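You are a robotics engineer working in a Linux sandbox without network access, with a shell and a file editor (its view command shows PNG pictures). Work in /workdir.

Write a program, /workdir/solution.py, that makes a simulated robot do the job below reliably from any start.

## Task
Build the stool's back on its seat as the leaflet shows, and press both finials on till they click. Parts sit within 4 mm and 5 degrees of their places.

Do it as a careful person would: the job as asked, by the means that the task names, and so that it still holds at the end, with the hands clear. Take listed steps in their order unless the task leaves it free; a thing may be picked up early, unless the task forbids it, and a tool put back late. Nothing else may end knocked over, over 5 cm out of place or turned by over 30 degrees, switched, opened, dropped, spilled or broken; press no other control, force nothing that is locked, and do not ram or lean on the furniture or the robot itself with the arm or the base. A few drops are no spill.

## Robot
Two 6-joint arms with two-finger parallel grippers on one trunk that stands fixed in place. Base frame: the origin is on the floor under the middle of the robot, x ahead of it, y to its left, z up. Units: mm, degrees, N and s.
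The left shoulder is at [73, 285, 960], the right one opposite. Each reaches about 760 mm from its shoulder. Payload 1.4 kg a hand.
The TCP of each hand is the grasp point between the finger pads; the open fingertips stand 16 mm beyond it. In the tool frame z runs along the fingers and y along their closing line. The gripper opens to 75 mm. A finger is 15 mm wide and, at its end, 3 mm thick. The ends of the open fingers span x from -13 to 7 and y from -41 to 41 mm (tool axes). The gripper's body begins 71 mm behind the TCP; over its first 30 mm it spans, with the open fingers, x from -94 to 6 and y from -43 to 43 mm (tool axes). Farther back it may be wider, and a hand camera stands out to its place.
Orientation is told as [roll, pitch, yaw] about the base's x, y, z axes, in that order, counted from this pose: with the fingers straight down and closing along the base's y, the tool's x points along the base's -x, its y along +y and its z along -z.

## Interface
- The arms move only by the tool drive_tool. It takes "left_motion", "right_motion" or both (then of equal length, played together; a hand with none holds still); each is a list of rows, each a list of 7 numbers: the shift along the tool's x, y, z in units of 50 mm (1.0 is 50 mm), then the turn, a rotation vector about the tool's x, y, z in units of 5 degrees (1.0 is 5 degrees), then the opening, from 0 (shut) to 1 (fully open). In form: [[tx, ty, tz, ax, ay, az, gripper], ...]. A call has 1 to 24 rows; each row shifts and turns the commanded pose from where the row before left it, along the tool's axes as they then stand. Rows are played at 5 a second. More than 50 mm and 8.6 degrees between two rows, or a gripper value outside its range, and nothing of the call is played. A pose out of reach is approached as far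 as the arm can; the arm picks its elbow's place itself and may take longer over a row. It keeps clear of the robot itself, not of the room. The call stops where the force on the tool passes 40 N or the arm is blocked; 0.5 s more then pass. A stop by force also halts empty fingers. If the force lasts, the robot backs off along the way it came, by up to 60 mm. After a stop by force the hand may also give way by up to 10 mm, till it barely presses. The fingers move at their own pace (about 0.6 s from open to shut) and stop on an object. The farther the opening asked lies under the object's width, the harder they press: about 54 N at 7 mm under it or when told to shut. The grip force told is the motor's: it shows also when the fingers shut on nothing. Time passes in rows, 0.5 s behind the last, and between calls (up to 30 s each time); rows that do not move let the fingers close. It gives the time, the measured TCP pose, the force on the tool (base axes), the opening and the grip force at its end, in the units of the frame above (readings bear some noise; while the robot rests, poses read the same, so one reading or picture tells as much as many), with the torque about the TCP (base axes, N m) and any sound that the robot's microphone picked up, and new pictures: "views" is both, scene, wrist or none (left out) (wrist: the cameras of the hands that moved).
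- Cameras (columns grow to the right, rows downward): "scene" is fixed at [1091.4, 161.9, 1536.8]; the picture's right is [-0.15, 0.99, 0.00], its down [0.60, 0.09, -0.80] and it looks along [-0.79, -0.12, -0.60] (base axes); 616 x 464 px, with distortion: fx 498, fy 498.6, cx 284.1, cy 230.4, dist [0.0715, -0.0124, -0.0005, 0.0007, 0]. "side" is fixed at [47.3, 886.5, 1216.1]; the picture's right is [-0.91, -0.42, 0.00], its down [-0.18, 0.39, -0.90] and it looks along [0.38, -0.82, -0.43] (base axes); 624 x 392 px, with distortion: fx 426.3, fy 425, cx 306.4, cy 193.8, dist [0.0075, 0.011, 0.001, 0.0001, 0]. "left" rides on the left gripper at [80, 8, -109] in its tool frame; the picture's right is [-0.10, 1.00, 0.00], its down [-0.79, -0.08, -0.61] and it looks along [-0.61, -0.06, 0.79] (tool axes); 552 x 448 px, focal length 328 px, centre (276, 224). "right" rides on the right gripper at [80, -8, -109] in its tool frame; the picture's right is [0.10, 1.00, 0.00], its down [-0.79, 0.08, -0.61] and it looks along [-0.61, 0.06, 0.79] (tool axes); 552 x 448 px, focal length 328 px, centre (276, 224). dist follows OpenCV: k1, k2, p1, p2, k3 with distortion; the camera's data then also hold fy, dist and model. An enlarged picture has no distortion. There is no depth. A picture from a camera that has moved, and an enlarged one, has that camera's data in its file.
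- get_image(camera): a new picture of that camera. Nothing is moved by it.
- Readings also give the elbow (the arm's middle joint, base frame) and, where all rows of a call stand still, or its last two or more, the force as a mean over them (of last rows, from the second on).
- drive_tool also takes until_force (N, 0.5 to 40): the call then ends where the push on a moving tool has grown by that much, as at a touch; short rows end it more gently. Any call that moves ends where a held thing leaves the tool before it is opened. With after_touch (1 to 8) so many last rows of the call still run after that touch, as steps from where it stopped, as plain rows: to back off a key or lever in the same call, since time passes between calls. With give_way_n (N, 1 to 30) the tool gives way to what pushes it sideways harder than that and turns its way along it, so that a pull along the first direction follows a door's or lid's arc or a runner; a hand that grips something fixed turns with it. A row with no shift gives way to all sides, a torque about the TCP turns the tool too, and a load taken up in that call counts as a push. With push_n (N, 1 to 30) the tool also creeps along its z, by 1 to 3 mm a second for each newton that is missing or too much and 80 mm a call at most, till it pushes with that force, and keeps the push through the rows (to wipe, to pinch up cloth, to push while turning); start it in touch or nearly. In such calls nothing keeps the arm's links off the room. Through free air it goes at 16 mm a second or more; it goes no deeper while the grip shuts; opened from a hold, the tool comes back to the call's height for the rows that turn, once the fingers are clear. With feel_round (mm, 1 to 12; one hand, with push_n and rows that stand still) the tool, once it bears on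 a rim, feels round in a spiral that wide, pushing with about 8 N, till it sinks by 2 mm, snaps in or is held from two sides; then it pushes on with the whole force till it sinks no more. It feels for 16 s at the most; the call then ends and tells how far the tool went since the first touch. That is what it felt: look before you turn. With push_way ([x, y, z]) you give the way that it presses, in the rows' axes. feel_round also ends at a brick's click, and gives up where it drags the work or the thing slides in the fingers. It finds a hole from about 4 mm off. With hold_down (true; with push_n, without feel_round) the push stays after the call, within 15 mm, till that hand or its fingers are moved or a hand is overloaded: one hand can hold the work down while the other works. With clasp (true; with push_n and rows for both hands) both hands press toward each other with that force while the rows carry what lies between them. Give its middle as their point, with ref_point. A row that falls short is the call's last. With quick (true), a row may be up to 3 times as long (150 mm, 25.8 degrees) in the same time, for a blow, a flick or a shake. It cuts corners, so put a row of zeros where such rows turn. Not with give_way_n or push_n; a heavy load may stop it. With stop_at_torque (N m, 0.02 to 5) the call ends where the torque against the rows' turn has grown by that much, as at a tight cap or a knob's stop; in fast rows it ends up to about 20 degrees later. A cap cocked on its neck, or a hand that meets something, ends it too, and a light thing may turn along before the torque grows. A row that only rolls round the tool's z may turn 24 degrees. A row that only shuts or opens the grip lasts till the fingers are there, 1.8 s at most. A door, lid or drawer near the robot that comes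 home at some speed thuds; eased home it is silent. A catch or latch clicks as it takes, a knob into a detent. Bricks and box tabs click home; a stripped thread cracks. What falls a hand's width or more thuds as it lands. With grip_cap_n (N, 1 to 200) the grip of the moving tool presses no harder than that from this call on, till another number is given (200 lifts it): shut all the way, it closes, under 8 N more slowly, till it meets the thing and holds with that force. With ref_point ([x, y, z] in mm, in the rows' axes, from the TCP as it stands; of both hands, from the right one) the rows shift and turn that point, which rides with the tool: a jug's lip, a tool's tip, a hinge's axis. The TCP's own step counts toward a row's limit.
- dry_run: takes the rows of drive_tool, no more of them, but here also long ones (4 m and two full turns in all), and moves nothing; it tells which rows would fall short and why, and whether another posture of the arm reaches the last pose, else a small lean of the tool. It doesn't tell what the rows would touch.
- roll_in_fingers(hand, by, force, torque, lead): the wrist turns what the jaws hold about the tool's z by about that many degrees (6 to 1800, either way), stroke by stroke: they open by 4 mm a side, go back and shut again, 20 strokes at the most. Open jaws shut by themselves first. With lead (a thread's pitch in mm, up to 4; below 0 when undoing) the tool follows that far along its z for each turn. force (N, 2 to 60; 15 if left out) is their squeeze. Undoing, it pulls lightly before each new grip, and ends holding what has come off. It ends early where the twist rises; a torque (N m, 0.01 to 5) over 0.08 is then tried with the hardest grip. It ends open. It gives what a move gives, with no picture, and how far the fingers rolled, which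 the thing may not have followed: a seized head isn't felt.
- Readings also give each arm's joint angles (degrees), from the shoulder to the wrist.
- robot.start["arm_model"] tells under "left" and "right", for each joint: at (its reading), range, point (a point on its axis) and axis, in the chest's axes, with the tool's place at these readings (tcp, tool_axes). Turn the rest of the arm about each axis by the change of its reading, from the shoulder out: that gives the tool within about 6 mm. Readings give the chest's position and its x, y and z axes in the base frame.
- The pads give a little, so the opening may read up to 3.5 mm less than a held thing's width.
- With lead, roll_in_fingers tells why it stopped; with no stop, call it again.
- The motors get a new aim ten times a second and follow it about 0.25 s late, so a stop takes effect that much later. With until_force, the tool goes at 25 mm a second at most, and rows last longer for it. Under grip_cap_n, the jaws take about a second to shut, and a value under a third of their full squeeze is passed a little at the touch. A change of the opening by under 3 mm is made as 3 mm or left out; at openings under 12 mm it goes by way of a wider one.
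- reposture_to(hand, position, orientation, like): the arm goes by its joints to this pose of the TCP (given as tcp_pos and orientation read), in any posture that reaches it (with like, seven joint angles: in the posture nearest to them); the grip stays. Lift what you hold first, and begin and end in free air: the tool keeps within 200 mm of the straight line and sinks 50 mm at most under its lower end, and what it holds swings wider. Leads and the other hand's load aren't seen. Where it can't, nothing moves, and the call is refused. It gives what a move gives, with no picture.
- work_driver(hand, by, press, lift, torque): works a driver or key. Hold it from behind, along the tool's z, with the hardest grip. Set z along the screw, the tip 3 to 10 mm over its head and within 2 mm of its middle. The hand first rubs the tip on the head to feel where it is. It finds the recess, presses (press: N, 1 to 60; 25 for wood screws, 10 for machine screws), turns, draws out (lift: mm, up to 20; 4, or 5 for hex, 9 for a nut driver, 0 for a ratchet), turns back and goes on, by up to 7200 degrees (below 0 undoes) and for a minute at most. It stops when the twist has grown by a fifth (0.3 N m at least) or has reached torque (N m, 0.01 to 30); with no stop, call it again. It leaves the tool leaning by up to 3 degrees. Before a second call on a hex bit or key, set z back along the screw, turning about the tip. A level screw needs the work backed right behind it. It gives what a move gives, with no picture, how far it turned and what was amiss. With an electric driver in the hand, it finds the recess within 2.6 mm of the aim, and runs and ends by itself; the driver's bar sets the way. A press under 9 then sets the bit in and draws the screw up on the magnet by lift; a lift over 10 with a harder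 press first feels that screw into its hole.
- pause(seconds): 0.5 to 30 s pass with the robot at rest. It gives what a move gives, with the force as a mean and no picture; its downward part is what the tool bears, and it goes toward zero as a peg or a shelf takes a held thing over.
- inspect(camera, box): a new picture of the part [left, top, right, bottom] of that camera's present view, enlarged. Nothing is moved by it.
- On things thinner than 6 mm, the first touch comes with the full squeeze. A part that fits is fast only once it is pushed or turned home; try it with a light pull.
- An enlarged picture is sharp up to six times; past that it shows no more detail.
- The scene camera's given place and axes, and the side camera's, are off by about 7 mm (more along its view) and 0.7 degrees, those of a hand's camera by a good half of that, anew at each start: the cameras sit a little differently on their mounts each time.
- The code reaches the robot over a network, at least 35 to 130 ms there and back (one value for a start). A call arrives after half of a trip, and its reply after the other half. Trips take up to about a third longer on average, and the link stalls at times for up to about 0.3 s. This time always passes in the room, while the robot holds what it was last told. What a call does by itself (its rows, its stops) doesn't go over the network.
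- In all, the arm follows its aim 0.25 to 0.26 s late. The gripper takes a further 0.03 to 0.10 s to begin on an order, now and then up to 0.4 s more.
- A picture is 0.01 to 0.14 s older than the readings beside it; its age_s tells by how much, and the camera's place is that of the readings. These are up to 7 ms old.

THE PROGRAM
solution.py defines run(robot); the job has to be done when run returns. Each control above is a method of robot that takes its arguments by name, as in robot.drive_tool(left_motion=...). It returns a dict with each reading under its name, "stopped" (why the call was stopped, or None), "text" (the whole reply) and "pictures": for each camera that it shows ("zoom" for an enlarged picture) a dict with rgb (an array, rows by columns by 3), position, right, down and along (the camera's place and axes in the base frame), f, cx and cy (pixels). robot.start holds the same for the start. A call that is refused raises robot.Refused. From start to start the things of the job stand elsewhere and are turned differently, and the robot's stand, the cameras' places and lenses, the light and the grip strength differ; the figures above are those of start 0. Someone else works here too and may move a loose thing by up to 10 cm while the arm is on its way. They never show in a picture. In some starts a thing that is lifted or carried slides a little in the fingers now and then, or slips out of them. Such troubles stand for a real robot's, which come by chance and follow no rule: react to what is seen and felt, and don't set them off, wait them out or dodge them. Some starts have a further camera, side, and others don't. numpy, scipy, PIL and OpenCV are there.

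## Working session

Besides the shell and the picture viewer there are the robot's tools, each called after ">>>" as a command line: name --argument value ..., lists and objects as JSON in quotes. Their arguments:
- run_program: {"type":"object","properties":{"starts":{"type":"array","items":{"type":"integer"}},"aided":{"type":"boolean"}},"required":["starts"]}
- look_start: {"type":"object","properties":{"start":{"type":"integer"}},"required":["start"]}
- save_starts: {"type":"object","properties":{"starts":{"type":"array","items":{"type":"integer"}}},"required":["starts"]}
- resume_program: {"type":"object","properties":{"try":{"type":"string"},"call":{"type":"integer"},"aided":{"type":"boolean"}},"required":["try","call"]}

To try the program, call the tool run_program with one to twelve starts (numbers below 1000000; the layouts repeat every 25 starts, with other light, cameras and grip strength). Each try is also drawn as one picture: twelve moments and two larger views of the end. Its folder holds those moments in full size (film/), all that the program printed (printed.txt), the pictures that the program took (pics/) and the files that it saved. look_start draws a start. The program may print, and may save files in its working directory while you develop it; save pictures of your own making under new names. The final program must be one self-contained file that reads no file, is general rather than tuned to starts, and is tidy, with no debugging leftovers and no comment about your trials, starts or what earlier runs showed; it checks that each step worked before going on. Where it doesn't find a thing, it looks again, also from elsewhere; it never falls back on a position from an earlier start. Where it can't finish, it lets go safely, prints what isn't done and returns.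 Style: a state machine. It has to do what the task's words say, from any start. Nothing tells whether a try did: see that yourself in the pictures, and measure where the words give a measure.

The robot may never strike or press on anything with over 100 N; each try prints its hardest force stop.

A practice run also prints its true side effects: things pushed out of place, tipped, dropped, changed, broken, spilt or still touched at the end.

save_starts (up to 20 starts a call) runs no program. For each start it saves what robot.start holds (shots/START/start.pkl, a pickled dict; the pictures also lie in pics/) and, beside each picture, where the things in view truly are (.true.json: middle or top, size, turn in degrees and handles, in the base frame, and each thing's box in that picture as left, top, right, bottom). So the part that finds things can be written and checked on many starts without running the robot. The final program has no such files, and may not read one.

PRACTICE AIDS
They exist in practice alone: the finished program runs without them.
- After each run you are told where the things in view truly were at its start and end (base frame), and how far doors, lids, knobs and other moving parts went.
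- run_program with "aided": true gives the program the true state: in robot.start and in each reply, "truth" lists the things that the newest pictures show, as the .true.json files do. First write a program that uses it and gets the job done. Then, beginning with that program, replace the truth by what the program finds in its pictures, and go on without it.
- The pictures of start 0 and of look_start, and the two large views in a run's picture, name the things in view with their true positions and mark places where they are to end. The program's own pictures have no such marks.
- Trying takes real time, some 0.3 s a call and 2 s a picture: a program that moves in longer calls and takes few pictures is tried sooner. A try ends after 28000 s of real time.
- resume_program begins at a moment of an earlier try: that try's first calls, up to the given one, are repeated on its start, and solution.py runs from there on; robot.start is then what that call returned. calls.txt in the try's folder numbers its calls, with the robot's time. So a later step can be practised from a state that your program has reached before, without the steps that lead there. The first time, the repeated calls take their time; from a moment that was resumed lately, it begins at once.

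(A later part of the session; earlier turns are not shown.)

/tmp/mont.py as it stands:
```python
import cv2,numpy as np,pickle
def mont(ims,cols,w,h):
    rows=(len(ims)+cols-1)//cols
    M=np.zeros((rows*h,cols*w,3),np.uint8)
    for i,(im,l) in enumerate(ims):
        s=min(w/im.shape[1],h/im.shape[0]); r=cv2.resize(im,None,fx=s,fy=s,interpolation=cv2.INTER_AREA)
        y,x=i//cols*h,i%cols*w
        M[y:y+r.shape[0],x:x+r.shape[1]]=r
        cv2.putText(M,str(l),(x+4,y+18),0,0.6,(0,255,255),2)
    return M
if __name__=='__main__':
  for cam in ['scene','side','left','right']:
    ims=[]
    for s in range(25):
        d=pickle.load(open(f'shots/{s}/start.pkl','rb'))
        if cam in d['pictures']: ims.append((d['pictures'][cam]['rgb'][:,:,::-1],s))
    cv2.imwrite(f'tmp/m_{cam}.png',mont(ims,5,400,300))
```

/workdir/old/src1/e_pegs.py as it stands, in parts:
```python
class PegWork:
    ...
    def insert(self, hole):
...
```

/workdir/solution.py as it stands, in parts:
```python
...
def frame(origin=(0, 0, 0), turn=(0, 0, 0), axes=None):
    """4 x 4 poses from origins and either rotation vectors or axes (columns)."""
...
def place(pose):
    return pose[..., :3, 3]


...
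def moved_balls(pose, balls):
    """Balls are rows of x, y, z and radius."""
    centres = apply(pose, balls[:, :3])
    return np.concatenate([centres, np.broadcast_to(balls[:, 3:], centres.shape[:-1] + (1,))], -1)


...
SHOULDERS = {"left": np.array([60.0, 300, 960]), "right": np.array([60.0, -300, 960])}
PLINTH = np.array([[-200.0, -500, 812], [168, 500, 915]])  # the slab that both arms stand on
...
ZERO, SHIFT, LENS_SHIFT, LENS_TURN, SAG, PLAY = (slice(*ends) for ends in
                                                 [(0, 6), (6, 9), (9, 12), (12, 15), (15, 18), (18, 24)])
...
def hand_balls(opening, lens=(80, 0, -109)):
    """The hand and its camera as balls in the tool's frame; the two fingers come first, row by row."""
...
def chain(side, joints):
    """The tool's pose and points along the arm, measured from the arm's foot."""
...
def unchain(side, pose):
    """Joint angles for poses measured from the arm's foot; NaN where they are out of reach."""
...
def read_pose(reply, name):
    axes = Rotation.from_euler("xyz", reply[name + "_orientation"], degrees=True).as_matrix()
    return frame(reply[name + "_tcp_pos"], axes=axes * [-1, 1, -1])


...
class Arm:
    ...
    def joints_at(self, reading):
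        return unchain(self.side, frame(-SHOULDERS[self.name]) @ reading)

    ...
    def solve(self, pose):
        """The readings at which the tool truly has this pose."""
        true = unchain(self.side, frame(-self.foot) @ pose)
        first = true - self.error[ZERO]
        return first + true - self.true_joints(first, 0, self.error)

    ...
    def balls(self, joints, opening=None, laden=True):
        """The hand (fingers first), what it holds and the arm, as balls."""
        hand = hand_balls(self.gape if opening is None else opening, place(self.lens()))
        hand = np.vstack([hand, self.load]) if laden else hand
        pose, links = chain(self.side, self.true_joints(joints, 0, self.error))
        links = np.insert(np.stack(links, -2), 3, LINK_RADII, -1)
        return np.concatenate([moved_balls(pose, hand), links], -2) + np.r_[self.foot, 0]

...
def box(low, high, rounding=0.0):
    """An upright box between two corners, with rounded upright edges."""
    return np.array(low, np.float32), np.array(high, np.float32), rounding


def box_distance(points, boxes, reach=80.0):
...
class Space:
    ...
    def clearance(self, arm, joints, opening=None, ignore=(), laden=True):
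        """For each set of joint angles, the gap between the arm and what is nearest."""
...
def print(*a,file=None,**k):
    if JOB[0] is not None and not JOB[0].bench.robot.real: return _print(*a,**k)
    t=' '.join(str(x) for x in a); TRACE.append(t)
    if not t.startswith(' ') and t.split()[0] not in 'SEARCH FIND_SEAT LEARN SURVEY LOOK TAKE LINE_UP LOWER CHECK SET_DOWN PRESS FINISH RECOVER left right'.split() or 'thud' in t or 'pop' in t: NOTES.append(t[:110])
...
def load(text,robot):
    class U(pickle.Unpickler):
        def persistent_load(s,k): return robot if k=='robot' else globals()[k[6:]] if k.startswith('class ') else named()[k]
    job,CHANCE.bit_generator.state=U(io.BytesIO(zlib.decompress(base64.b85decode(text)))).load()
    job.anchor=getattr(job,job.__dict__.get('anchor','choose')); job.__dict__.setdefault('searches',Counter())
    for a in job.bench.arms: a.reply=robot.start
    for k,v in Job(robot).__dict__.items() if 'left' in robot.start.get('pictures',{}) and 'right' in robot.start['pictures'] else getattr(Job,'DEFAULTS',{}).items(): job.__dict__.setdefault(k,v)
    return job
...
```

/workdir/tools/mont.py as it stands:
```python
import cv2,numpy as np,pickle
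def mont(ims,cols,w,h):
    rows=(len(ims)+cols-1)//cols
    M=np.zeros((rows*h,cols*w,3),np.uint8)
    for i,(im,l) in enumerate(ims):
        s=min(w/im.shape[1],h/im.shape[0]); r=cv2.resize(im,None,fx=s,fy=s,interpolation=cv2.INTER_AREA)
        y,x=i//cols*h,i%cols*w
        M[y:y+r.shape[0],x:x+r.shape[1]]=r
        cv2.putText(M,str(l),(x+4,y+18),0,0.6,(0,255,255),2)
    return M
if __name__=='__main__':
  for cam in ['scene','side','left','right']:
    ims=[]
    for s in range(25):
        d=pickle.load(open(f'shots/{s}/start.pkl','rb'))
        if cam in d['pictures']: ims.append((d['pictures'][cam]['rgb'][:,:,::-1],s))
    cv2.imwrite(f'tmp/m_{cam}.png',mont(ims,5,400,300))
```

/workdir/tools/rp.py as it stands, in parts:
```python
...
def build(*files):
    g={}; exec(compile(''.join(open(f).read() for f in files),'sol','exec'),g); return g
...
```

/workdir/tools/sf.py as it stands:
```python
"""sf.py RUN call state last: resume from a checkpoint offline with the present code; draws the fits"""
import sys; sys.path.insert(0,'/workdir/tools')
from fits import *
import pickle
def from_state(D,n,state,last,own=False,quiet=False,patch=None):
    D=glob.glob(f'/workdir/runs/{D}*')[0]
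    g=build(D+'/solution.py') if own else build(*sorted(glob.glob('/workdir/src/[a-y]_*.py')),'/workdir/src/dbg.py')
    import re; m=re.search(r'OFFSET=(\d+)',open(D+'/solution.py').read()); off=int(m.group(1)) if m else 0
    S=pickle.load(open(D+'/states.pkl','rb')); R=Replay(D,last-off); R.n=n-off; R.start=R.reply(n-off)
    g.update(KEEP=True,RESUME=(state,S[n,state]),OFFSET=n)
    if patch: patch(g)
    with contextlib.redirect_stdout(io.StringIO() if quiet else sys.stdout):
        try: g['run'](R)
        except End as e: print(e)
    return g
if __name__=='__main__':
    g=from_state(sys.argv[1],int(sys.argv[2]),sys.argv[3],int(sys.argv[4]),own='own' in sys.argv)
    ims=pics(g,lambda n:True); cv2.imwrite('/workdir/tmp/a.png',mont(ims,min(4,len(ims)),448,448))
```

```bash
cd /workdir; grep -n -B14 -A40 "^SHORT 341" runs/034_start231/trace.txt | grep -v "   tie" | cut -c1-230; echo ======; grep -n -B12 -A22 "^STOPPED" runs/034_start230/trace.txt | grep -v "   tie"| cut -c1-200
```

```text
216-   fit group #329 l [-0.5 -0.6  1.6] moved [-0.2 -1.7  1.1] lean 0.3@4 yaw -0.7 q 0.63
217-   fit group #329 r [ 2.5 -1.9 -2.6] moved [ 2.4 -1.7 -2.4] lean 0.2@119 yaw -0.0 q 0.90
218-   fit rail #329 lr [ -0.2   0.2 177.8] moved [-0.5  0.3 -0.4] lean 0.2@66 yaw -0.2 q 0.80
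219-LOWER #329 t=682 
220-   sink: tcp off [-0.6 -0.8  0.4] turn [-0.2  0.5  0.3] F [ 4.8 -0.7  4.7] w 30.5
221-CHECK #330 t=689 
222-   release: off [-0.4 -1.   0.9] lean 0.5@21 yaw 0.3 F [ 4.8 -0.7  4.7] w 30.5
223-   fit group #334 l [-0.6 -1.1  1.7] moved [-0.6 -0.7  1.7] lean 0.2@83 yaw 0.1 q 0.77
224-   fit group #334 r [ 3.2 -1.7 -2.8] moved [ 3.5 -1.  -3.2] lean 0.4@57 yaw 0.1 q 0.90
225-   fit rail #334 lr [ -0.4   0.6 130.1] moved [-0.5  0.6  0.8] lean 0.5@-147 yaw 0.0 q 0.81
226-LOOK #334 t=694 
227-   fit finial #340 r [ -76.1 -403.3  -17.2] moved [-0.5 -0.1  0. ] lean 79.0@62 yaw 62.9 q 0.93
228-   fit finial #340 r [ -75.5 -402.8  -17.2] moved [ 0.4  0.3 -0. ] lean 79.0@62 yaw 62.6 q 0.94
229-TAKE #340 t=705 right finial no. 10 at [ -65.5 -383.6  -13. ] cost 49 tilt 35 head 2 -> (array([-55.,  35.,  15.]), 79)
230:SHORT 341 right row 6 (row 6: the arm would meet the robot's body; short by 3.0 mm and 2.0 degrees)
231-STOPPED 342 stopped (right hand): the arm was blocked (hand on the robot's body); the commanded pose is now the measured one
232-the right arm has not arrived
233-RECOVER #344 t=728 
234-LOOK #347 t=734 
235-   fit finial #353 r [ -75.8 -402.3  -17.2] moved [-0.5 -0.6 -0. ] lean 79.0@62 yaw 62.2 q 0.92
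236-   fit finial #353 r [ -76.  -403.7  -17.2] moved [ 0.1 -0.  -0. ] lean 79.0@63 yaw 63.3 q 0.94
237-TAKE #353 t=742 right finial no. 10 at [ -66.3 -384.4  -13. ] cost 57 tilt 5 head 0 -> (array([-55., -35.,  15.]), 79)
238-   fit finial #356 r [ -76.8 -402.2  -16.1] moved [-0.8  1.6  1.1] lean 79.0@63 yaw 63.3 q 0.92
239-   approach right 3 miss [0.4 0.1 4.3] bias [ 0.2  0.8  0.1 -1.2  0.5  0.4]
240-   grip 8 w 0.0 F [-0.8  0.1  8.8]
241-the finial was not gripped
242-RECOVER #361 t=783 
243-LOOK #364 t=788 
244-   fit finial #370 r [-109.8 -377.9  -17.2] moved [0.7 0.  0. ] lean 79.0@2 yaw 2.3 q 0.05
245-   fit finial #370 r [-109.9 -366.4  -17.2] moved [-3.1  2.   0. ] lean 79.0@-4 yaw -4.3 q 0.14
246-TAKE #370 t=798 right finial no. 10 at [-108.9 -372.   -13. ] cost 24 tilt -24 head 79 -> (array([-92., -35.,  22.]), 0)
247-   fit finial #373 r [-113.9 -391.1  -14.7] moved [-1.1  2.2  2.5] lean 79.0@79 yaw 79.3 q 0.91
248-   approach right 3 miss [-2.4 -0.5 -1.6] bias [ 0.1 -0.  -0.7  0.4  0.5  0.3]
249-   grip 8 w 28.9 F [-0.5  1.1  2.9]
250-   grip 200 w 28.1 F [-1.9  0.8  2.7]
251-SET_DOWN #380 t=853 
252-   release: off [2.  1.8 4.4] lean 0.7@-115 yaw 52.4 F [ 0.4  0.8 -1.8] w 28.9
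253-LOOK #387 t=870 
254-   fit finial #395 l [-87.  -34.7   0. ] moved [-0.9 -1.2  0. ] lean 0.0@0 yaw 0.4 q 0.90
255-   fit finial #395 l [-88.1 -36.6   0. ] moved [0.3 0.2 0. ] lean 0.0@0 yaw 0.5 q 0.85
256-TAKE #395 t=885 left finial no. 10 at [-87.  -34.7  22. ] cost 5 tilt 15 head -52 -> left finial
257-   fit finial #398 l [-89.9 -35.3   1.4] moved [-2.9 -0.6  1.4] lean 0.0@0 yaw 0.4 q 0.82
258-   approach left 3 miss [-1.7  0.8 -4.9] bias [-0.2 -1.5  0.2  0.6  0.  -0.8]
259-the hand does not get to the finial
260-RECOVER #402 t=908 
261-LOOK #405 t=913 
262-   fit finial #411 l [-87.6 -36.7  -0. ] moved [-0.3 -1.   0. ] lean 0.0@0 yaw -0.2 q 0.85
263-   fit finial #411 l [-89.2 -36.4  -0. ] moved [-0.5 -0.   0. ] lean 0.0@0 yaw 0.0 q 0.83
264-TAKE #411 t=922 left finial no. 10 at [-87.6 -36.7  22. ] cost 5 tilt 14 head -75 -> left finial
265-   fit finial #414 l [-90.  -35.3   1.1] moved [-2.4  1.4  1.1] lean 0.0@0 yaw -0.2 q 0.82
266-   approach left 3 miss [-1.6  1.4 -4. ] bias [-0.2 -1.7  0.1  0.6  0.1 -0.7]
267-the hand does not get to the finial
268-RECOVER #418 t=945 
269-LOOK #421 t=951 
270-   fit finial #427 l [-87.  -37.7  -0. ] moved [-0.3 -0.3  0. ] lean 0.0@0 yaw 1.0 q 0.86
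======
221-   fit rail #332 ll [ 23.  253.2 -32.2] moved [20.1 28.8 -3. ] lean 1.0@87 yaw 53.3 q 0.91
222-TAKE #332 t=739 left rail no. 9 at [ 76.  324.5 -17.5] cost 34 tilt 45 head -61 -> (array([ 15., 375., -12.]), 0)
223-   fit rail #335 l [ 25.5 246.1 -31.7] moved [ 0.4 -5.8  1.4] lean 0.6@-2 yaw 55.0 q 0.81
224-   approach left 1 miss [-0.7  0.2  0.5] bias [ 0.1  0.1 -0.2  0.1  0.1 -0.2]
225-   grip 200 w 30.8 F [-1.5  1.1  4. ]
226-SET_DOWN #339 t=756 
227-   release: off [ 0.7 -1.5 -1.6] lean 0.6@-88 yaw 134.6 F [ 1.5  1.1 -2.9] w 30.8
228-LOOK #347 t=774 
229-   fit rail #353 ll [ 79.  309.7 -32. ] moved [ 0.9 -3.  -4.4] lean 0.3@159 yaw 135.3 q 0.93
230-TAKE #353 t=783 left rail no. 9 at [ 15.9 372.  -16.4] cost 12 tilt 45 head 65 -> rail
231-   fit rail #356 l [ 80.1 309.  -32.8] moved [ 0.  -2.1  0.5] lean 0.6@-33 yaw 136.5 q 0.87
232-   approach left 3 miss [-5.3 -2.8 -0.2] bias [-1.2  0.9 -0.4 -1.8 -0.4 -0.4]
233:STOPPED 361 stopped in row 1 (left hand): the force on the tool passed its limit at 40 N (the readings are from after the stop); the commanded pose is now the measured one
234-the left arm was stopped in row 1 (left hand): the force on the tool passed its limit at 40 N (the readings are from after the stop); the commanded pose is now the measured one
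235-RECOVER #361 t=801 
236-LOOK #364 t=807 
237-   fit rail #370 ll [ 78.1 312.2 -32.5] moved [-0.3  3.1 -0.3] lean 0.2@-176 yaw 134.8 q 0.95
238-TAKE #370 t=816 left rail no. 9 at [ 15.6 375.1 -16.7] cost 13 tilt 45 head 39 -> rail
239-   fit rail #373 l [ 79.9 311.6 -31.9] moved [ 0.4 -2.3  1.1] lean 0.3@-76 yaw 136.2 q 0.74
240-   approach left 3 miss [-2.7 -1.2 -0.2] bias [-0.4  1.  -0.7 -1.4 -0.5 -0. ]
241-   grip 200 w 30.1 F [-4.5 -3.3  9.3]
242-LINE_UP #379 t=838 
243-   fit group #386 l [-0.4 -0.8  1.1] moved [-0.4 -0.3  1.2] lean 0.1@115 yaw 0.2 q 0.79
244-   fit group #386 r [ 1.9 -0.6 -2.2] moved [ 1.9  0.  -2.2] lean 0.2@98 yaw 0.2 q 0.93
245-   fit rail #386 lr [ 11.2  -5.8 195.8] moved [ 1.6 -7.   3.3] lean 1.2@-105 yaw 0.4 q 0.75
246-   fit rail #386 lr [ 11.4  -5.8 195.1] moved [ 1.7 -6.6  3.2] lean 1.3@-117 yaw 0.7 q 0.73
247-   approach left 3 miss [ 2.  -0.2 -3.3] [ 2.  -0.3 -4.6] bias [ 0.1 -0.5  0.1  0.1  0.3  0.2]
248-   fit group #391 l [-1.6 -4.7  1.9] moved [-1.6 -4.6  1.9] lean 0.4@88 yaw -0.2 q 0.71
249-   fit group #391 r [ 2.  -0.5 -2.8] moved [ 1.8 -0.1 -2.6] lean 0.2@137 yaw 0.1 q 0.93
250-   fit rail #391 lr [  1.5   0.  175. ] moved [-0.5  0.  -0.6] lean 0.7@125 yaw -0.2 q 0.71
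251-LOWER #391 t=865 
252-   sink: tcp off [-0.6  1.7  0.2] turn [0.2 0.2 0.1] F [-1.4  0.4  1.1] w 30.1
253-CHECK #392 t=871 
254-   release: off [-0.7  1.6  0.3] lean 0.2@-42 yaw 0.1 F [-1.4  0.4  1.1] w 30.1
255-   fit group #396 l [ 0.2 -0.1 -0.1] moved [ 0.2 -0.1 -0. ] lean 0.1@-108 yaw 0.1 q 0.85
```

```bash
cd /workdir && cat > tmp/q.py <<'E'
import sys,glob,pickle,time; sys.path.insert(0,'/workdir/tools')
from rp import *
D='/workdir/runs/'+sys.argv[1]; n0=int(sys.argv[2]); n1=int(sys.argv[3])
g=build(D+'/solution.py'); globals().update({k:v for k,v in g.items() if k not in('run','print')})
S=pickle.load(open(D+'/states.pkl','rb')); L=pickle.load(open(D+'/log.pkl','rb'))
class R: start={}; real=False
job=load(S[n0,'take'],R); arm=job.move.arm; s=arm.name
print('aim',arm.aim,'joints',arm.joints,'err',arm.error[ZERO],arm.error[SAG],'foot',arm.foot,'goal',arm.solve(job.move.hand),arm.solve(job.move.hand@frame([0,0,-50])))
P=chain(arm.side,arm.aim)[0]
for n in range(n0+1,n1+1):
    e=L[n]; r=e['reply']
    rows=e['kw'].get(s+'_motion',[])
    for i,w in enumerate(rows):
        P=P@frame(np.array(w[:3])*50,np.array(w[3:6])*5); J=unchain(arm.side,P)
        if len(sys.argv)>4 and n==int(sys.argv[4]) or i==len(rows)-1:
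            B=moved_balls(frame(SHOULDERS[s])@P,hand_balls(56)); d=box_distance(B[:,:3],[box(*PLINTH)])-B[:,3]
            print('    ',place(P)+SHOULDERS[s],J,'gap %.0f'%job.space.clearance(arm,J,56,ignore=[job.piece.name]),'as read %.0f ball %d'%(d.min(),d.argmin()))
    if s+'_force' in r:
        J=arm.joints_at(read_pose(r,s)); Bt=arm.balls(J,56); d=box_distance(Bt[:,:3],[box(*(arm.foot-SHOULDERS[s]+PLINTH))])-Bt[:,3]
        print(n,e['name'],len(rows),r[s+'_tcp_pos'],J,r[s+'_force'],r[s+'_width'],'true gap to plinth %.0f ball %d'%(d.min(),d.argmin()),(r.get('stopped') or '')[:70])
E
python tmp/q.py 034_start231 340 346 341; python tmp/q.py 034_start230 353 363
```

```text
aim [ -9.9   2.1 125.9  46.9  82.3 -26.3] joints [-10.    1.  127.4  46.   82.7 -26. ] err [ 0.2  0.7 -0.5 -2.5  2.  -1.2] [-0.1 -0.1  0.4] foot [-358.6 -349.7  195.8] goal [ -9.2  17.  155.2 -24.3  81.4  -8.3] [-10.8  -0.8 159.3 -10.4  80.5  -9.7]
     [ 301.6 -338.4  868.4] [-10.    1.8 128.1  43.1  82.2 -25.2] gap 32 as read 44 ball 46
     [ 306.2 -337.4  852.9] [-10.1   1.3 132.6  35.5  81.9 -22.9] gap 32 as read 30 ball 47
     [ 311.3 -335.5  832.6] [-10.3   0.6 139.3  24.   81.5 -19.6] gap 32 as read 15 ball 47
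     [ 314.1 -333.1  816. ] [-10.5  -0.1 146.   12.4  81.  -16.2] gap 28 as read 10 ball 47
     [ 314.6 -330.3  803.3] [-10.7  -0.9 152.8   0.8  80.6 -12.7] gap 22 as read 3 ball 47
     [ 313.5 -328.1  797.1] [-10.8  -1.4 157.4  -7.   80.3 -10.5] gap 17 as read -2 ball 47
     [ 312.5 -327.   794.8] [-10.9  -1.6 159.7 -10.9  80.2  -9.3] gap 14 as read -4 ball 47
341 drive_tool 7 [297.2, -332.1, 795.2] [-10.9  -0.8 154.2   2.3  81.9 -13.4] [2.3, -1.7, 13.2] 55.6 true gap to plinth 7 ball 47 
342 reposture_to 0 [296.7, -332.3, 795.3] [-10.8  -0.9 154.3   2.5  82.2 -13.3] [0.2, 0.0, 3.8] 55.6 true gap to plinth 7 ball 47 stopped (right hand): the arm was blocked (hand on the robot's body); 
343 pause 0 [296.7, -332.4, 795.3] [-10.8  -0.9 154.3   2.5  82.1 -13.3] [0.3, 0.7, 2.0] 55.6 true gap to plinth 7 ball 47 
344 reposture_to 0 [296.7, -332.3, 795.3] [-10.8  -0.9 154.3   2.5  82.1 -13.4] [-0.3, -0.8, 0.4] 55.6 true gap to plinth 7 ball 47 
345 pause 0 [296.7, -332.3, 795.3] [-10.8  -0.9 154.3   2.5  82.1 -13.4] [-1.1, -0.8, -0.3] 55.6 true gap to plinth 7 ball 47 
     [ 312.5 -327.   794.8] [-10.9  -1.6 159.7 -10.9  80.2  -9.3] gap 14 as read -4 ball 47
346 drive_tool 3 [296.7, -332.2, 795.3] [-10.8  -0.9 154.3   2.5  82.1 -13.4] [0.1, -0.5, -0.5] 74.8 true gap to plinth 7 ball 47 
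aim [-31.2  -9.7 102.9  78.3  85.5 -31.8] joints [-30.7 -10.7 104.   78.2  86.1 -30.8] err [-0.5 -0.1  0.2  0.3 -0.9  6.8] [-0.1 -0.   0.2] foot [-291.7  255.6  192.5] goal [ -7.7  19.2 157.3 -25.8 127.2  40.8] [  0.8   4.6 158.1  -5.8 130.9  50.6]
     [290.9 380.1 789.1] [  1.    5.3 158.5  -6.2 131.2  50.9] gap 32 as read 39 ball 47
354 drive_tool 13 [289.8, 376.2, 791.9] [  1.3   4.1 157.5  -2.8 130.2  51. ] [-0.3, 0.3, 1.9] 55.8 true gap to plinth 35 ball 50 
355 pause 0 [292.2, 376.5, 792.2] [  1.4   4.3 157.5  -3.5 130.6  51.6] [-0.4, 0.3, 3.1] 55.8 true gap to plinth 35 ball 50 
     [309.1 401.4 763.7] [ -4.5  16.9 155.7 -18.2 129.4  45.1] gap 24 as read 44 ball 46
357 drive_tool 9 [305.1, 398.6, 766.4] [ -3.6  15.6 156.1 -16.5 130.2  46.4] [-2.4, -0.4, 2.8] 55.8 true gap to plinth 35 ball 50 
     [312.4 408.8 754.7] [ -6.5  20.3 155.3 -22.7 128.3  42.9] gap -1 as read 44 ball 46
358 drive_tool 13 [302.5, 404.0, 757.8] [ -5.1  18.4 156.4 -19.9 129.5  44.2] [-5.3, -4.1, 9.2] 55.6 true gap to plinth 35 ball 50 
     [314.1 411.1 754.3] [ -7.1  20.6 155.1 -23.3 128.   42.5] gap -2 as read 44 ball 46
359 drive_tool 13 [304.5, 405.4, 758.0] [ -5.5  18.5 156.  -19.9 129.1  43.3] [-6.1, -6.8, 13.7] 55.4 true gap to plinth 35 ball 50 
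     [314.8 412.7 753.7] [ -7.5  20.9 155.1 -23.9 127.9  42.6] gap -3 as read 44 ball 46
360 drive_tool 13 [304.0, 405.9, 757.8] [ -5.8  18.4 156.2 -20.2 128.9  43.6] [-4.9, -8.1, 14.9] 55.8 true gap to plinth 35 ball 50 
     [314.8 412.7 753.7] [ -7.5  20.9 155.1 -23.9 127.9  42.6] gap -3 as read 44 ball 46
361 drive_tool 3 [307.5, 407.4, 758.3] [ -6.   18.7 156.1 -21.3 128.9  43.5] [1.4, 0.4, -0.9] 34.4 true gap to plinth 35 ball 50 stopped in row 1 (left hand): the force on the tool passed its limit a
362 pause 0 [307.4, 407.4, 758.3] [ -6.   18.7 156.  -21.1 129.   43.6] [1.3, 0.8, -1.4] 34.4 true gap to plinth 35 ball 50 
     [314.8 412.7 753.7] [ -7.5  20.9 155.1 -23.9 127.9  42.6] gap -3 as read 44 ball 46
363 drive_tool 3 [309.0, 407.0, 758.5] [ -5.9  18.7 156.  -21.4 128.9  43.7] [0.0, 0.7, 0.8] 60.4 true gap to plinth 35 ball 50 
```

```bash
cd /workdir && python tmp/q.py 034_start231 395 402 401 | cut -c1-170; grep -n -A22 "^LOOK #421" runs/034_start231/trace.txt | grep -v "tie\|fit group" | cut -c1-170
```

```text
aim [46.8 17.2 97.5 54.7 88.  -5.6] joints [47.5 20.4 96.4 55.  88.6 -3.6] err [-0.3  0.9 -0.8  0.3 -0.8 -0.6] [-0.4 -0.4  0.2] foot [-346.3  251.8  191.9] goal [ 48.2  3
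     [306.7  28.4 836.4] [ 48.2  24.3 108.   33.4  89.9  -3.7] gap 32 as read 44 ball 46
396 drive_tool 5 [305.7, 26.9, 835.9] [ 48.1  25.1 106.8  34.7  89.2  -3.3] [1.0, -0.1, 1.6] 55.9 true gap to plinth 35 ball 50 
397 pause 0 [307.5, 25.3, 835.3] [ 48.   25.2 106.9  33.9  89.3  -3.3] [0.6, 0.0, 2.1] 55.9 true gap to plinth 35 ball 50 
     [308.3  21.7 797.5] [ 48.6  30.2 109.1  26.8  90.   -3.1] gap 32 as read 44 ball 46
399 drive_tool 8 [308.8, 17.5, 794.9] [ 48.7  31.4 107.8  27.3  89.4  -2.5] [0.3, 0.2, 2.8] 55.9 true gap to plinth 35 ball 50 
     [309.7  19.3 786. ] [ 48.8  32.2 109.   24.9  90.3  -2.6] gap 5 as read 44 ball 46
400 drive_tool 14 [310.7, 14.5, 786.6] [ 48.8  32.9 107.7  25.6  89.5  -2.4] [-0.2, 1.3, 3.1] 55.9 true gap to plinth 35 ball 50 
     [311.6  18.1 792.2] [ 48.6  31.4 108.8  25.4  90.   -3. ] gap 25 as read 44 ball 46
     [315.1  16.  804.7] [ 48.2  29.7 108.2  26.6  89.4  -3.7] gap 32 as read 44 ball 46
     [318.3  14.3 817.3] [ 47.9  28.  107.6  27.7  88.8  -4.5] gap 32 as read 44 ball 46
     [319.8  13.6 823.6] [ 47.7  27.1 107.3  28.3  88.4  -4.9] gap 32 as read 44 ball 46
     [319.8  13.6 823.6] [ 47.7  27.1 107.3  28.3  88.4  -4.9] gap 32 as read 44 ball 46
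     [313.5  19.6 803.1] [ 48.1  29.6 108.6  26.8  89.5  -3.8] gap 32 as read 44 ball 46
     [313.   19.8 800.6] [ 48.2  30.  108.8  26.4  89.7  -3.7] gap 32 as read 44 ball 46
     [312.5  20.  798.1] [ 48.3  30.3 108.9  26.1  89.8  -3.5] gap 32 as read 44 ball 46
     [311.9  20.2 795.6] [ 48.4  30.6 109.   25.8  90.   -3.4] gap 32 as read 44 ball 46
     [311.4  20.4 793.2] [ 48.5  31.  109.2  25.5  90.1  -3.2] gap 27 as read 44 ball 46
     [310.8  20.6 790.7] [ 48.6  31.3 109.3  25.2  90.3  -3.1] gap 19 as read 44 ball 46
     [310.2  20.8 788.2] [ 48.7  31.6 109.4  24.9  90.4  -2.9] gap 12 as read 44 ball 46
     [310.2  20.8 788.2] [ 48.7  31.6 109.4  24.9  90.4  -2.9] gap 12 as read 44 ball 46
     [310.2  20.8 788.2] [ 48.7  31.6 109.4  24.9  90.4  -2.9] gap 12 as read 44 ball 46
401 drive_tool 14 [311.4, 16.8, 787.0] [ 48.7  32.4 108.4  25.   90.   -2.4] [1.0, 0.2, 2.5] 55.9 true gap to plinth 35 ball 50 
     [310.9  20.6 791.8] [ 48.6  31.  109.5  25.1  90.4  -3.3] gap 23 as read 44 ball 46
402 drive_tool 15 [311.5, 16.7, 791.0] [ 48.6  31.6 108.8  25.1  89.7  -3. ] [1.0, 1.2, 2.2] 55.9 true gap to plinth 35 ball 50 
269:LOOK #421 t=951 
270-   fit finial #427 l [-87.  -37.7  -0. ] moved [-0.3 -0.3  0. ] lean 0.0@0 yaw 1.0 q 0.86
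271-   fit finial #427 l [-90.  -36.5  -0. ] moved [ 0.6 -0.1  0. ] lean 0.0@0 yaw -0.8 q 0.86
272-TAKE #427 t=960 left finial no. 10 at [-87.  -37.7  22. ] cost 5 tilt 15 head -29 -> left finial
273-   fit finial #430 l [-89.2 -35.5   0.5] moved [-2.2  2.2  0.5] lean 0.0@0 yaw 1.0 q 0.83
274-   approach left 3 miss [-0.7  0.9 -2.7] bias [-0.2 -1.6  0.2  0.3  0.2 -0.7]
275-   grip 8 w 29.2 F [0.4 0.6 2.3]
276-   grip 200 w 28.1 F [0.1 0.8 4.6]
277-LINE_UP #437 t=991 
282-   fit finial #443 lr [ 48.4 122.4 189.6] moved [-1.5 -1.  -0.6] lean 0.5@-77 yaw -14.5 q 0.82
283-   fit finial #443 lr [ 48.2 122.4 189.5] moved [-0.9 -1.1 -0.8] lean 2.6@-18 yaw -14.5 q 0.85
284-   approach left 3 miss [-0.7  0.8 -2.6] bias [-0.3 -0.9 -1.1  0.9 -0.6 -0.7]
289-   fit finial #448 lr [ 48.5 125.1 177.3] moved [ 0.2  1.6 -0.1] lean 1.5@-178 yaw -14.9 q 0.82
290-   approach left 1 miss [-0.3  0.  -1.2] bias [-0.3 -0.9 -1.2  0.9 -0.6 -0.8]
```

```bash
cd /workdir && grep -n -B14 -A26 "does not sit right" runs/034_start247/trace.txt | cut -c1-170; echo =====; grep -n -B5 -A14 "not seen in front" runs/034_start245/trace.txt | cut -c1-170;  echo =====; grep -n -B9 -A16 "not where it was" runs/034_start242/trace.txt | grep -v "tie\|fit group" | cut -c1-170
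```

```text
49-   approach right 3 miss [-0.5  1.9 -1.3] bias [-0.2  0.8 -0.6  1.3  0.4 -1.1]
50-   tie r px [295.  32.] by [0. 0. 0.] total [ 0.2 -0.3 11.5]
51-   tie l px [280.  75.] by [-0.4  0.7 -0.7] total [-0.9  3.1 -1.2]
52-   fit spindle #117 rl [114.5  67.8   8.8] moved [-0.   1.9  4.1] lean 0.2@89 yaw 90.0 q 0.61
53-   fit spindle #117 rl [114.5  67.7   8.8] moved [-0.   2.1  4.2] lean 0.3@87 yaw 90.0 q 0.63
54-   approach right 3 miss [2.  2.9 8.4] bias [-0.1  2.  -0.4  0.8  0.9 -1.5]
55-   tie r px [302.  13.] by [0. 0. 0.] total [ 0.2 -0.3 11.5]
56-   tie l px [280.  71.] by [ 0.5 -2.3  0.6] total [-0.4  0.8 -0.6]
57-   fit spindle #122 rl [115.8  63.4  11.4] moved [-1.  -2.3 -3. ] lean 0.5@133 yaw 90.3 q 0.75
58-LOWER #122 t=257 
59-   sink: tcp off [-0.4  3.5 -8.7] turn [-0.2 -0.8  0.2] F [-0.1  1.   4.5] w 14.0
60-CHECK #123 t=262 
61-   release: off [-0.8  3.6 -8.7] lean 0.8@167 yaw 90.2 F [-0.1  1.   4.5] w 14.0
62-   fit spindle #127 rl [115.1  65.   -8.6] moved [-2.8 13.8 10.2] lean 9.5@101 yaw 89.8 q 0.87
63:the spindle 5 does not sit right
64-RECOVER #127 t=266 
65-LOOK #130 t=272 
66-   fit spindle #138 ll [115.2  64.6  -7.6] moved [-0.5  0.1  0.9] lean 9.9@103 yaw 89.8 q 0.89
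67-TAKE #138 t=287 right spindle no. 5 at [111.7  78.6  74.8] cost 9 tilt 44 head -247 -> spindle 5
68-   fit spindle #141 r [112.1  62.9  -7.4] moved [-3.  -1.8  0.2] lean 9.8@103 yaw 89.6 q 0.53
69-the spindle is not seen in front of the hand
70-RECOVER #141 t=295 
71-LOOK #142 t=297 
72-   fit spindle #150 ll [114.4  65.2  -6.6] moved [-0.2  0.6  1. ] lean 9.8@101 yaw 89.8 q 0.94
73-TAKE #150 t=312 right spindle no. 5 at [111.6  79.2  75.8] cost 11 tilt 44 head -269 -> spindle 5
74-   fit spindle #155 r [113.9  65.6  -7.3] moved [-0.7  0.4 -0.7] lean 9.8@102 yaw 90.0 q 0.93
75-   approach right 2 miss [-1.  -1.   0.4] bias [ 0.   0.6 -0.8  0.5 -0.1 -0.7]
76-   grip 200 w 15.7 F [-5.6 -3.4  1. ]
77-LINE_UP #160 t=338 
78-   tie r px [282.  14.] by [ 0.4 -0.1  0. ] total [ 0.4 -0.1  0. ]
79-   tie l px [273.  72.] by [-0.2  0.2 -0.4] total [-0.2  0.2 -0.4]
80-   fit spindle #166 r [110.4  67.   20.6] moved [-0.5  0.1  0.2] lean 1.2@-1 yaw 67.8 q 0.88
81-   fit spindle #166 l [110.2  66.2  20.9] moved [-0.5  0.7  0.4] lean 1.6@33 yaw 67.8 q 0.80
82-   fit spindle #166 rl [110.3  66.4  21.1] moved [-0.6  0.2  1. ] lean 1.2@19 yaw 67.8 q 0.88
83-   fit spindle #166 rl [110.3  66.4  21.1] moved [-0.5  0.1  1. ] lean 1.2@16 yaw 67.8 q 0.89
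84-   approach right 3 miss [-0.9  0.3 -0.1] bias [-0.2  0.5 -0.7  0.5 -0.2 -0.6]
85-   tie r px [291.  47.] by [ 2.2 -1.  -0.4] total [ 2.5 -1.1 -0.2]
86-   tie l px [275.  82.] by [0.  0.1 0. ] total [-0.2  0.3 -0.4]
87-   fit spindle #171 rl [116.6  63.7   6.4] moved [ 2.1 -0.7  0.5] lean 0.5@112 yaw 67.5 q 0.82
88-   approach right 1 miss [0.6 0.6 0.8] bias [-0.2  0.5 -0.5  0.3 -0.3 -0.7]
89-   tie r px [294.  45.] by [ 0.  -0.3 -0.4] total [ 2.6 -1.4 -0.6]
=====
218-LOOK #315 t=674 
219-   fit finial #321 r [ 272.9 -346.9  -17.2] moved [-1.2  0.4  0. ] lean 79.0@-58 yaw -58.6 q 0.92
220-   fit finial #321 r [ 268.5 -349.2  -17.2] moved [-0.7 -0.4  0. ] lean 79.0@-57 yaw -57.7 q 0.92
221-TAKE #321 t=687 right finial no. 10 at [ 284.2 -365.3  -13. ] cost 111 tilt 54 head -31 -> (array([-55.,  35.,  15.]), 79)
222-   fit finial #324 r [ 269.1 -352.9  -17.3] moved [-3.8 -6.  -0.1] lean 79.0@-58 yaw -58.6 q 0.03
223:the finial is not seen in front of the hand
224-RECOVER #324 t=709 
225-LOOK #327 t=715 
226-   fit finial #333 r [ 254.1 -382.   -28. ] moved [0. 0. 0.] lean 0.0@0 yaw 0.0 q 0.00
227-   fit finial #333 r [ 261.3 -403.7  -28. ] moved [ 0.9 -2.5  0. ] lean 0.0@0 yaw 1.0 q 0.00
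228-LOOK #333 t=723 
229-   fit finial #339 r [ 257.4 -452.4  -17.2] moved [-1.  -0.4  0. ] lean 79.0@99 yaw 99.4 q 0.94
230-   fit finial #339 r [ 258.5 -453.1  -17.2] moved [-0.8 -1.2  0. ] lean 79.0@100 yaw 100.9 q 0.92
231-TAKE #339 t=746 right finial no. 10 at [ 253.8 -431.1  -13. ] cost 53 tilt 48 head 15 -> (array([-55.,  35.,  15.]), 79)
232-   fit finial #342 r [ 255.3 -451.7  -18.3] moved [-2.1  0.7 -1.1] lean 79.0@99 yaw 99.4 q 0.93
233-   approach right 3 miss [-0.4  1.3 -0.1] bias [ 0.   0.9 -1.1 -0.   0.   0.1]
234-   grip 8 w 37.8 F [-8.8  0.6  2.1]
235-   grip 200 w 37.3 F [-7.4  0.4  2.2]
236-SET_DOWN #349 t=787 
237-   release: off [1.4 3.1 6.4] lean 78.8@140 yaw 137.5 F [-0.7 -1.2 -0.3] w 37.8
=====
2-LEARN #3 t=3 
3-left 7 zero [ 0.2  0.3 -0.5  2.2  0.9 -0.2] foot [-338.9  150.4  190.2] lens [-5.5 -1.6  2.   0.  -0.3  0.1] sag [-0.4 -0.4  0.2] white [109.9 100.5  89.6] 8:0.4 8:0.4 
4-right 6 zero [-0.6  0.7  0.3  1.9  0.5 -3.4] foot [-338.9 -446.   195.4] lens [-2.4  2.8 -2.8 -0.4 -0.3 -0. ] sag [-0.1 -0.3  0.2] white [106.8  99.8  93.3] 8:0.6 8:0.6
5-SURVEY #43 t=64 
6-  boxes [('rack', -45.0, -419.0, 147.0, -228.0)]
7-   pos [ 120.3 -254.1] pos [ 121.6 -393.7] spi [  50.4 -253. ] spi [ -19.8 -253. ] spi [ -19.2 -322.9] spi [  51.5 -393.6] spi [ 121.9 -322.8] spi [  51.6 -322.3] rai [
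8-LOOK #64 t=95 
9-   fit finial #70 l [222.   79.  -17.2] moved [-4.6 -3.2  0. ] lean 79.0@23 yaw 23.3 q 0.46
10-   fit finial #70 l [226.5  72.8 -17.2] moved [-4.5 -2.8  0. ] lean 79.0@13 yaw 13.9 q 0.43
11:the finial is not where it was
12-RECOVER #70 t=134 
13-SEARCH #71 t=151 
14-SEARCH #74 t=154 
15-SEARCH #77 t=163 
16-LOOK #80 t=172 
17-   fit finial #86 r [ 195.4 -492.5    6.3] moved [0. 0. 0.] lean 151.1@0 yaw 180.0 q 0.00
18-   fit finial #86 r [ 214.  -476.6    6.3] moved [0. 0. 0.] lean 151.1@0 yaw 180.0 q 0.00
19-SEARCH #86 t=185 
20-SEARCH #89 t=194 
21-LOOK #92 t=207 
22-   fit finial #98 l [241.9  76.    6.3] moved [-3.4 -3.5  0. ] lean 151.1@166 yaw -13.8 q 0.42
23-   fit finial #98 l [255.9  60.4   6.3] moved [-1.6 -1.   0. ] lean 151.1@162 yaw -17.3 q 0.51
24-SEARCH #98 t=224 
25-SEARCH #101 t=244 
26-LOOK #104 t=251 
27-   fit finial #110 l [211.7 393.9 -17.2] moved [-2.2  1.5  0. ] lean 79.0@-91 yaw -91.5 q 0.51
--
343-   lean 10 tcp [-1.9 -0.7 -2.1] turn [-0.2  0.6 -0.1] F [ 0.8  0.5 12.4] w 28.3
344-   lean 14 tcp [-2.4 -0.5 -3. ] turn [-0.2  0.8 -0.1] F [-1.9  0.4 15.5] w 28.3
345-  SOUND 495 heard snap
346-   lean 18 tcp [-3.  -1.3 -4.6] turn [-0.4  1.1 -0.1] F [-1.   0.7 18.1] w 28.3
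347-   lean 0 tcp [-1.3 -0.7 -0.7] turn [-0.4  0.4 -0.1] F [-0.1  1.2  0.9] w 28.3
348-   release: off [-2.4 -0.7 -0.5] lean 0.8@28 yaw 0.0 F [-0.1  1.2  0.9] w 28.3
349-LOOK #498 t=1160 
350-   fit finial #504 l [204.9 482.6 -17.2] moved [-1.8  0.2  0. ] lean 79.0@83 yaw 83.1 q 0.20
351-   fit finial #504 l [224.5 441.9 -17.2] moved [0.3 0.2 0. ] lean 79.0@84 yaw 84.3 q 0.18
352:the finial is not where it was
353-RECOVER #504 t=1170 
354-SEARCH #505 t=1187 
355-SEARCH #508 t=1191 
356-SEARCH #511 t=1200 
357-SEARCH #514 t=1204 
358-SEARCH #519 t=1222 
359-SEARCH #522 t=1228 
360-SEARCH #525 t=1240 
361-SEARCH #528 t=1254 
362-SEARCH #531 t=1268 
363-LOOK #534 t=1276 
364-   fit finial #540 r [-117.5 -313.3  -17.2] moved [-0.8 -1.2  0. ] lean 79.0@-175 yaw -176.0 q 0.88
365-   fit finial #540 r [-120.2 -312.8  -17.2] moved [ 0.4 -1.5  0. ] lean 79.0@-176 yaw -177.0 q 0.93
366-TAKE #540 t=1294 right finial no. 15 at [-141.8 -314.   -13. ] cost 46 tilt -23 head -8 -> (array([-55.,  35.,  15.]), 79)
367-   fit finial #543 r [-121.2 -314.4  -16. ] moved [-1.  -1.6  1.2] lean 79.0@-176 yaw -177.0 q 0.93
368-   approach right 3 miss [0.1 0.8 0.1] bias [ 0.2  0.1 -0.6  0.2  0.1  0.3]
```

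```bash
cd /workdir && sed -n 32,50p runs/034_start247/trace.txt | cut -c1-170; sed -n 7,8p runs/034_start242/trace.txt | cut -c150-400; sed -n 27,60p runs/034_start242/trace.txt | cut -c1-140; rm -f tmp/a.png; python tools/sf.py 034_start247 $(grep -m2 "^LINE_UP" runs/034_start247/trace.txt | tail -1 | sed -E 's/.*#([0-9]+).*/\1/') line_up 118 own | cut -c1-150
```

```text
   fit spindle #94 rl [ 87.6  99.3 -21.5] moved [ 1.  -0.3 -1.5] lean 0.1@-62 yaw 45.0 q 0.92
TAKE #94 t=190 right spindle no. 5 at [ -17.4 -254.3   60.6] cost 7 tilt 50 head -45 -> spindle 5
   fit group #97 r [  1.7 -11.7   1. ] moved [18.6 -8.   0.5] lean 0.7@6 yaw 3.1 q 0.55
   fit spindle #97 r [  -3.6 -267.   -21.6] moved [-0.9 -0.2 -0. ] lean 1.0@14 yaw 3.1 q 0.68
   approach right 1 miss [-1.   1.4  0.1] bias [-0.4 -0.1 -0.1 -0.1 -0.5 -0.4]
   grip 200 w 14.2 F [-1.   1.4  3.4]
LINE_UP #101 t=212 
   tie r px [307.  21.] by [ 0.2 -0.3 -0.5] total [ 0.2 -0.3 -0.5]
   tie l px [288.  72.] by [-0.2  0.4 -0.3] total [-0.2  0.4 -0.3]
   fit spindle #107 r [119.9  59.3  13.8] moved [  2.1  -1.6 -13.4] lean 0.5@-156 yaw 88.8 q 0.81
   fit spindle #107 l [122.1  39.4  25.9] moved [  1.5 -11.1  -2. ] lean 7.3@108 yaw 88.7 q 0.87
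   fit spindle #107 rl [121.   41.   36.9] moved [ 2.  -9.7 10.4] lean 6.6@97 yaw 88.7 q 0.80
   fit spindle #107 rl [120.9  40.6  37.1] moved [ 1.9 -8.8 10.4] lean 7.5@96 yaw 88.7 q 0.79
   approach right 3 miss [0.4 1.2 2.2] bias [-0.   0.6 -0.6  0.9  0.1 -0.8]
   tie r px [295.  19.] by [0. 0. 0.] total [ 0.2 -0.3 11.5]
   tie l px [284.  76.] by [-0.4  2.1 -0.2] total [-0.5  2.4 -0.5]
   fit spindle #112 rl [114.3  66.7   9. ] moved [-0.5  1.3  0.8] lean 0.3@-31 yaw 90.0 q 0.71
   approach right 3 miss [-0.5  1.9 -1.3] bias [-0.2  0.8 -0.6  1.3  0.4 -1.1]
   tie r px [295.  32.] by [0. 0. 0.] total [ 0.2 -0.3 11.5]
 51.6 -322.3] rai [ 26.9 363.8] -48 fin [ -90.  -441.8] 9 fin [231.8  84.8] 107 early ['finial no. 11']

   fit finial #110 l [211.7 393.9 -17.2] moved [-2.2  1.5  0. ] lean 79.0@-91 yaw -91.5 q 0.51
   fit finial #110 l [215.6 377.9 -17.2] moved [-1.8 -1.5  0. ] lean 79.0@-90 yaw -90.1 q 0.39
TAKE #110 t=270 left spindle no. 4 at [ -19.8 -253.    60.6] cost 5 tilt 54 head -52 -> spindle 6
   fit group #115 l [0.7 1.4 3.2] moved [-0.6  1.9  6.6] lean 0.6@99 yaw -0.2 q 0.67
   fit spindle #115 l [ -20.1 -252.3  -17.1] moved [ 0.1 -0.4 -0. ] lean 0.7@84 yaw -0.2 q 0.60
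   approach left 2 miss [0.3 0.5 1.1] bias [ 0.1  0.1 -0.2  0.   0.1  0. ]
   grip 200 w 15.6 F [-2.3  3.4  2.2]
LINE_UP #120 t=317 
   tie l px [275.  -7.] by [0. 0. 0.] total [0. 0. 0.]
   tie r px [277.  74.] by [-0.7 -0.1 -0.8] total [-0.7 -0.1 -0.8]
   fit spindle #126 l [87.8 93.3 17.5] moved [ 1.4 -2.2 -4. ] lean 0.2@175 yaw -8.0 q 0.89
   fit spindle #126 r [87.2 94.8 17.2] moved [ 2.1 -1.2 -4.3] lean 0.7@-24 yaw -8.0 q 0.86
   fit spindle #126 lr [86.8 93.6 17.7] moved [ 1.8 -2.1 -3.5] lean 0.7@-20 yaw -8.0 q 0.92
   fit spindle #126 lr [86.7 93.6 17.7] moved [ 1.9 -2.1 -3.5] lean 0.8@-18 yaw -8.0 q 0.92
   approach left 3 miss [-0.6  1.  -0.3] bias [ 0.  -0.   0.  -0.5 -0.2 -0.2]
   tie l px [261.  25.] by [ 0.3  2.5 -0.3] total [ 0.3  2.5 -0.6]
   tie r px [270.  86.] by [0.1 0.  0.1] total [-0.5 -0.1 -0.7]
   fit spindle #131 lr [ 87.3 103.    6.5] moved [0.9 1.6 0.7] lean 0.6@-88 yaw -7.1 q 0.92
   approach left 3 miss [-1.8  1.1 -1.8] bias [ 0.2 -0.2 -0.  -0.5  0.  -0.1]
   tie l px [262.  36.] by [0.4 0.3 0.5] total [ 0.7  2.8 -0. ]
   tie r px [267.  90.] by [-0.  -0.  -0.1] total [-0.5 -0.2 -0.7]
   fit spindle #136 lr [ 85.3 101.4   3.7] moved [ 0.2  0.4 -0.5] lean 0.3@-59 yaw -7.6 q 0.93
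   approach left 1 miss [-0.1  0.   0.6] bias [ 0.3 -0.2  0.1 -0.7  0.1 -0.1]
   tie l px [260.  23.] by [-0.5 -1.4 -0.3] total [ 0.2  1.4 -0.3]
   tie r px [269.  91.] by [-0.2  0.1  0. ] total [-0.8 -0.1 -0.7]
   fit spindle #139 lr [86.6 99.3  7.1] moved [0.  0.2 0.5] lean 0.4@67 yaw -7.4 q 0.93
LOWER #139 t=355 
   sink: tcp off [-1.7  1.  -0.6] turn [0.1 0.2 0. ] F [-0.2  0.1  4.1] w 16.3
CHECK #140 t=359 
   release: off [-1.7  1.  -0.6] lean 0.3@-16 yaw -7.5 F [-0.2  0.1  4.1] w 16.3
   fit spindle #144 lr [ 87.5 100.8 -19.3] moved [0.3 1.2 0.7] lean 0.3@-167 yaw -7.5 q 0.94
TAKE #144 t=363 right spindle no. 6 at [  51.5 -393.6   60.6] cost 7 tilt 58 head 22 -> spindle 5
   fit group #147 r [ 2.5  2.5 -8.6] moved [-1.7  2.1 -6.3] lean 0.5@65 yaw -0.8 q 0.84
   fit spindle #147 r [  48.6 -392.2  -28.6] moved [-0.1 -0.2  0.1] lean 0.5@79 yaw -0.8 q 0.93
LINE_UP #101 t=0 
   tie r px [307.  21.] by [ 0.2 -0.3 -0.5] total [ 0.2 -0.3 -0.5]
   tie l px [288.  72.] by [-0.2  0.4 -0.3] total [-0.2  0.4 -0.3]
   fit spindle #107 r [119.9  59.3  13.8] moved [  2.1  -1.6 -13.4] lean 0.5@-156 yaw 88.8 q 0.81
   fit spindle #107 l [122.1  39.4  25.9] moved [  1.5 -11.1  -2. ] lean 7.3@108 yaw 88.7 q 0.87
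   fit spindle #107 rl [121.   41.   36.9] moved [ 2.  -9.7 10.4] lean 6.6@97 yaw 88.7 q 0.80
   fit spindle #107 rl [120.9  40.6  37.1] moved [ 1.9 -8.8 10.4] lean 7.5@96 yaw 88.7 q 0.79
   approach right 3 miss [0.4 1.2 2.2] bias [-0.   0.6 -0.6  0.9  0.1 -0.8]
   tie r px [295.  19.] by [0. 0. 0.] total [ 0.2 -0.3 11.5]
   tie l px [284.  76.] by [-0.4  2.1 -0.2] total [-0.5  2.4 -0.5]
   fit spindle #112 rl [114.3  66.7   9. ] moved [-0.5  1.3  0.8] lean 0.3@-31 yaw 90.0 q 0.71
   approach right 3 miss [-0.5  1.9 -1.3] bias [-0.2  0.8 -0.6  1.3  0.4 -1.1]
   tie r px [295.  32.] by [0. 0. 0.] total [ 0.2 -0.3 11.5]
   tie l px [280.  75.] by [-0.4  0.7 -0.7] total [-0.9  3.1 -1.2]
   fit spindle #117 rl [114.5  67.8   8.8] moved [-0.   1.9  4.1] lean 0.2@89 yaw 90.0 q 0.61
   fit spindle #117 rl [114.5  67.7   8.8] moved [-0.   2.1  4.2] lean 0.3@87 yaw 90.0 q 0.63

end of log
```

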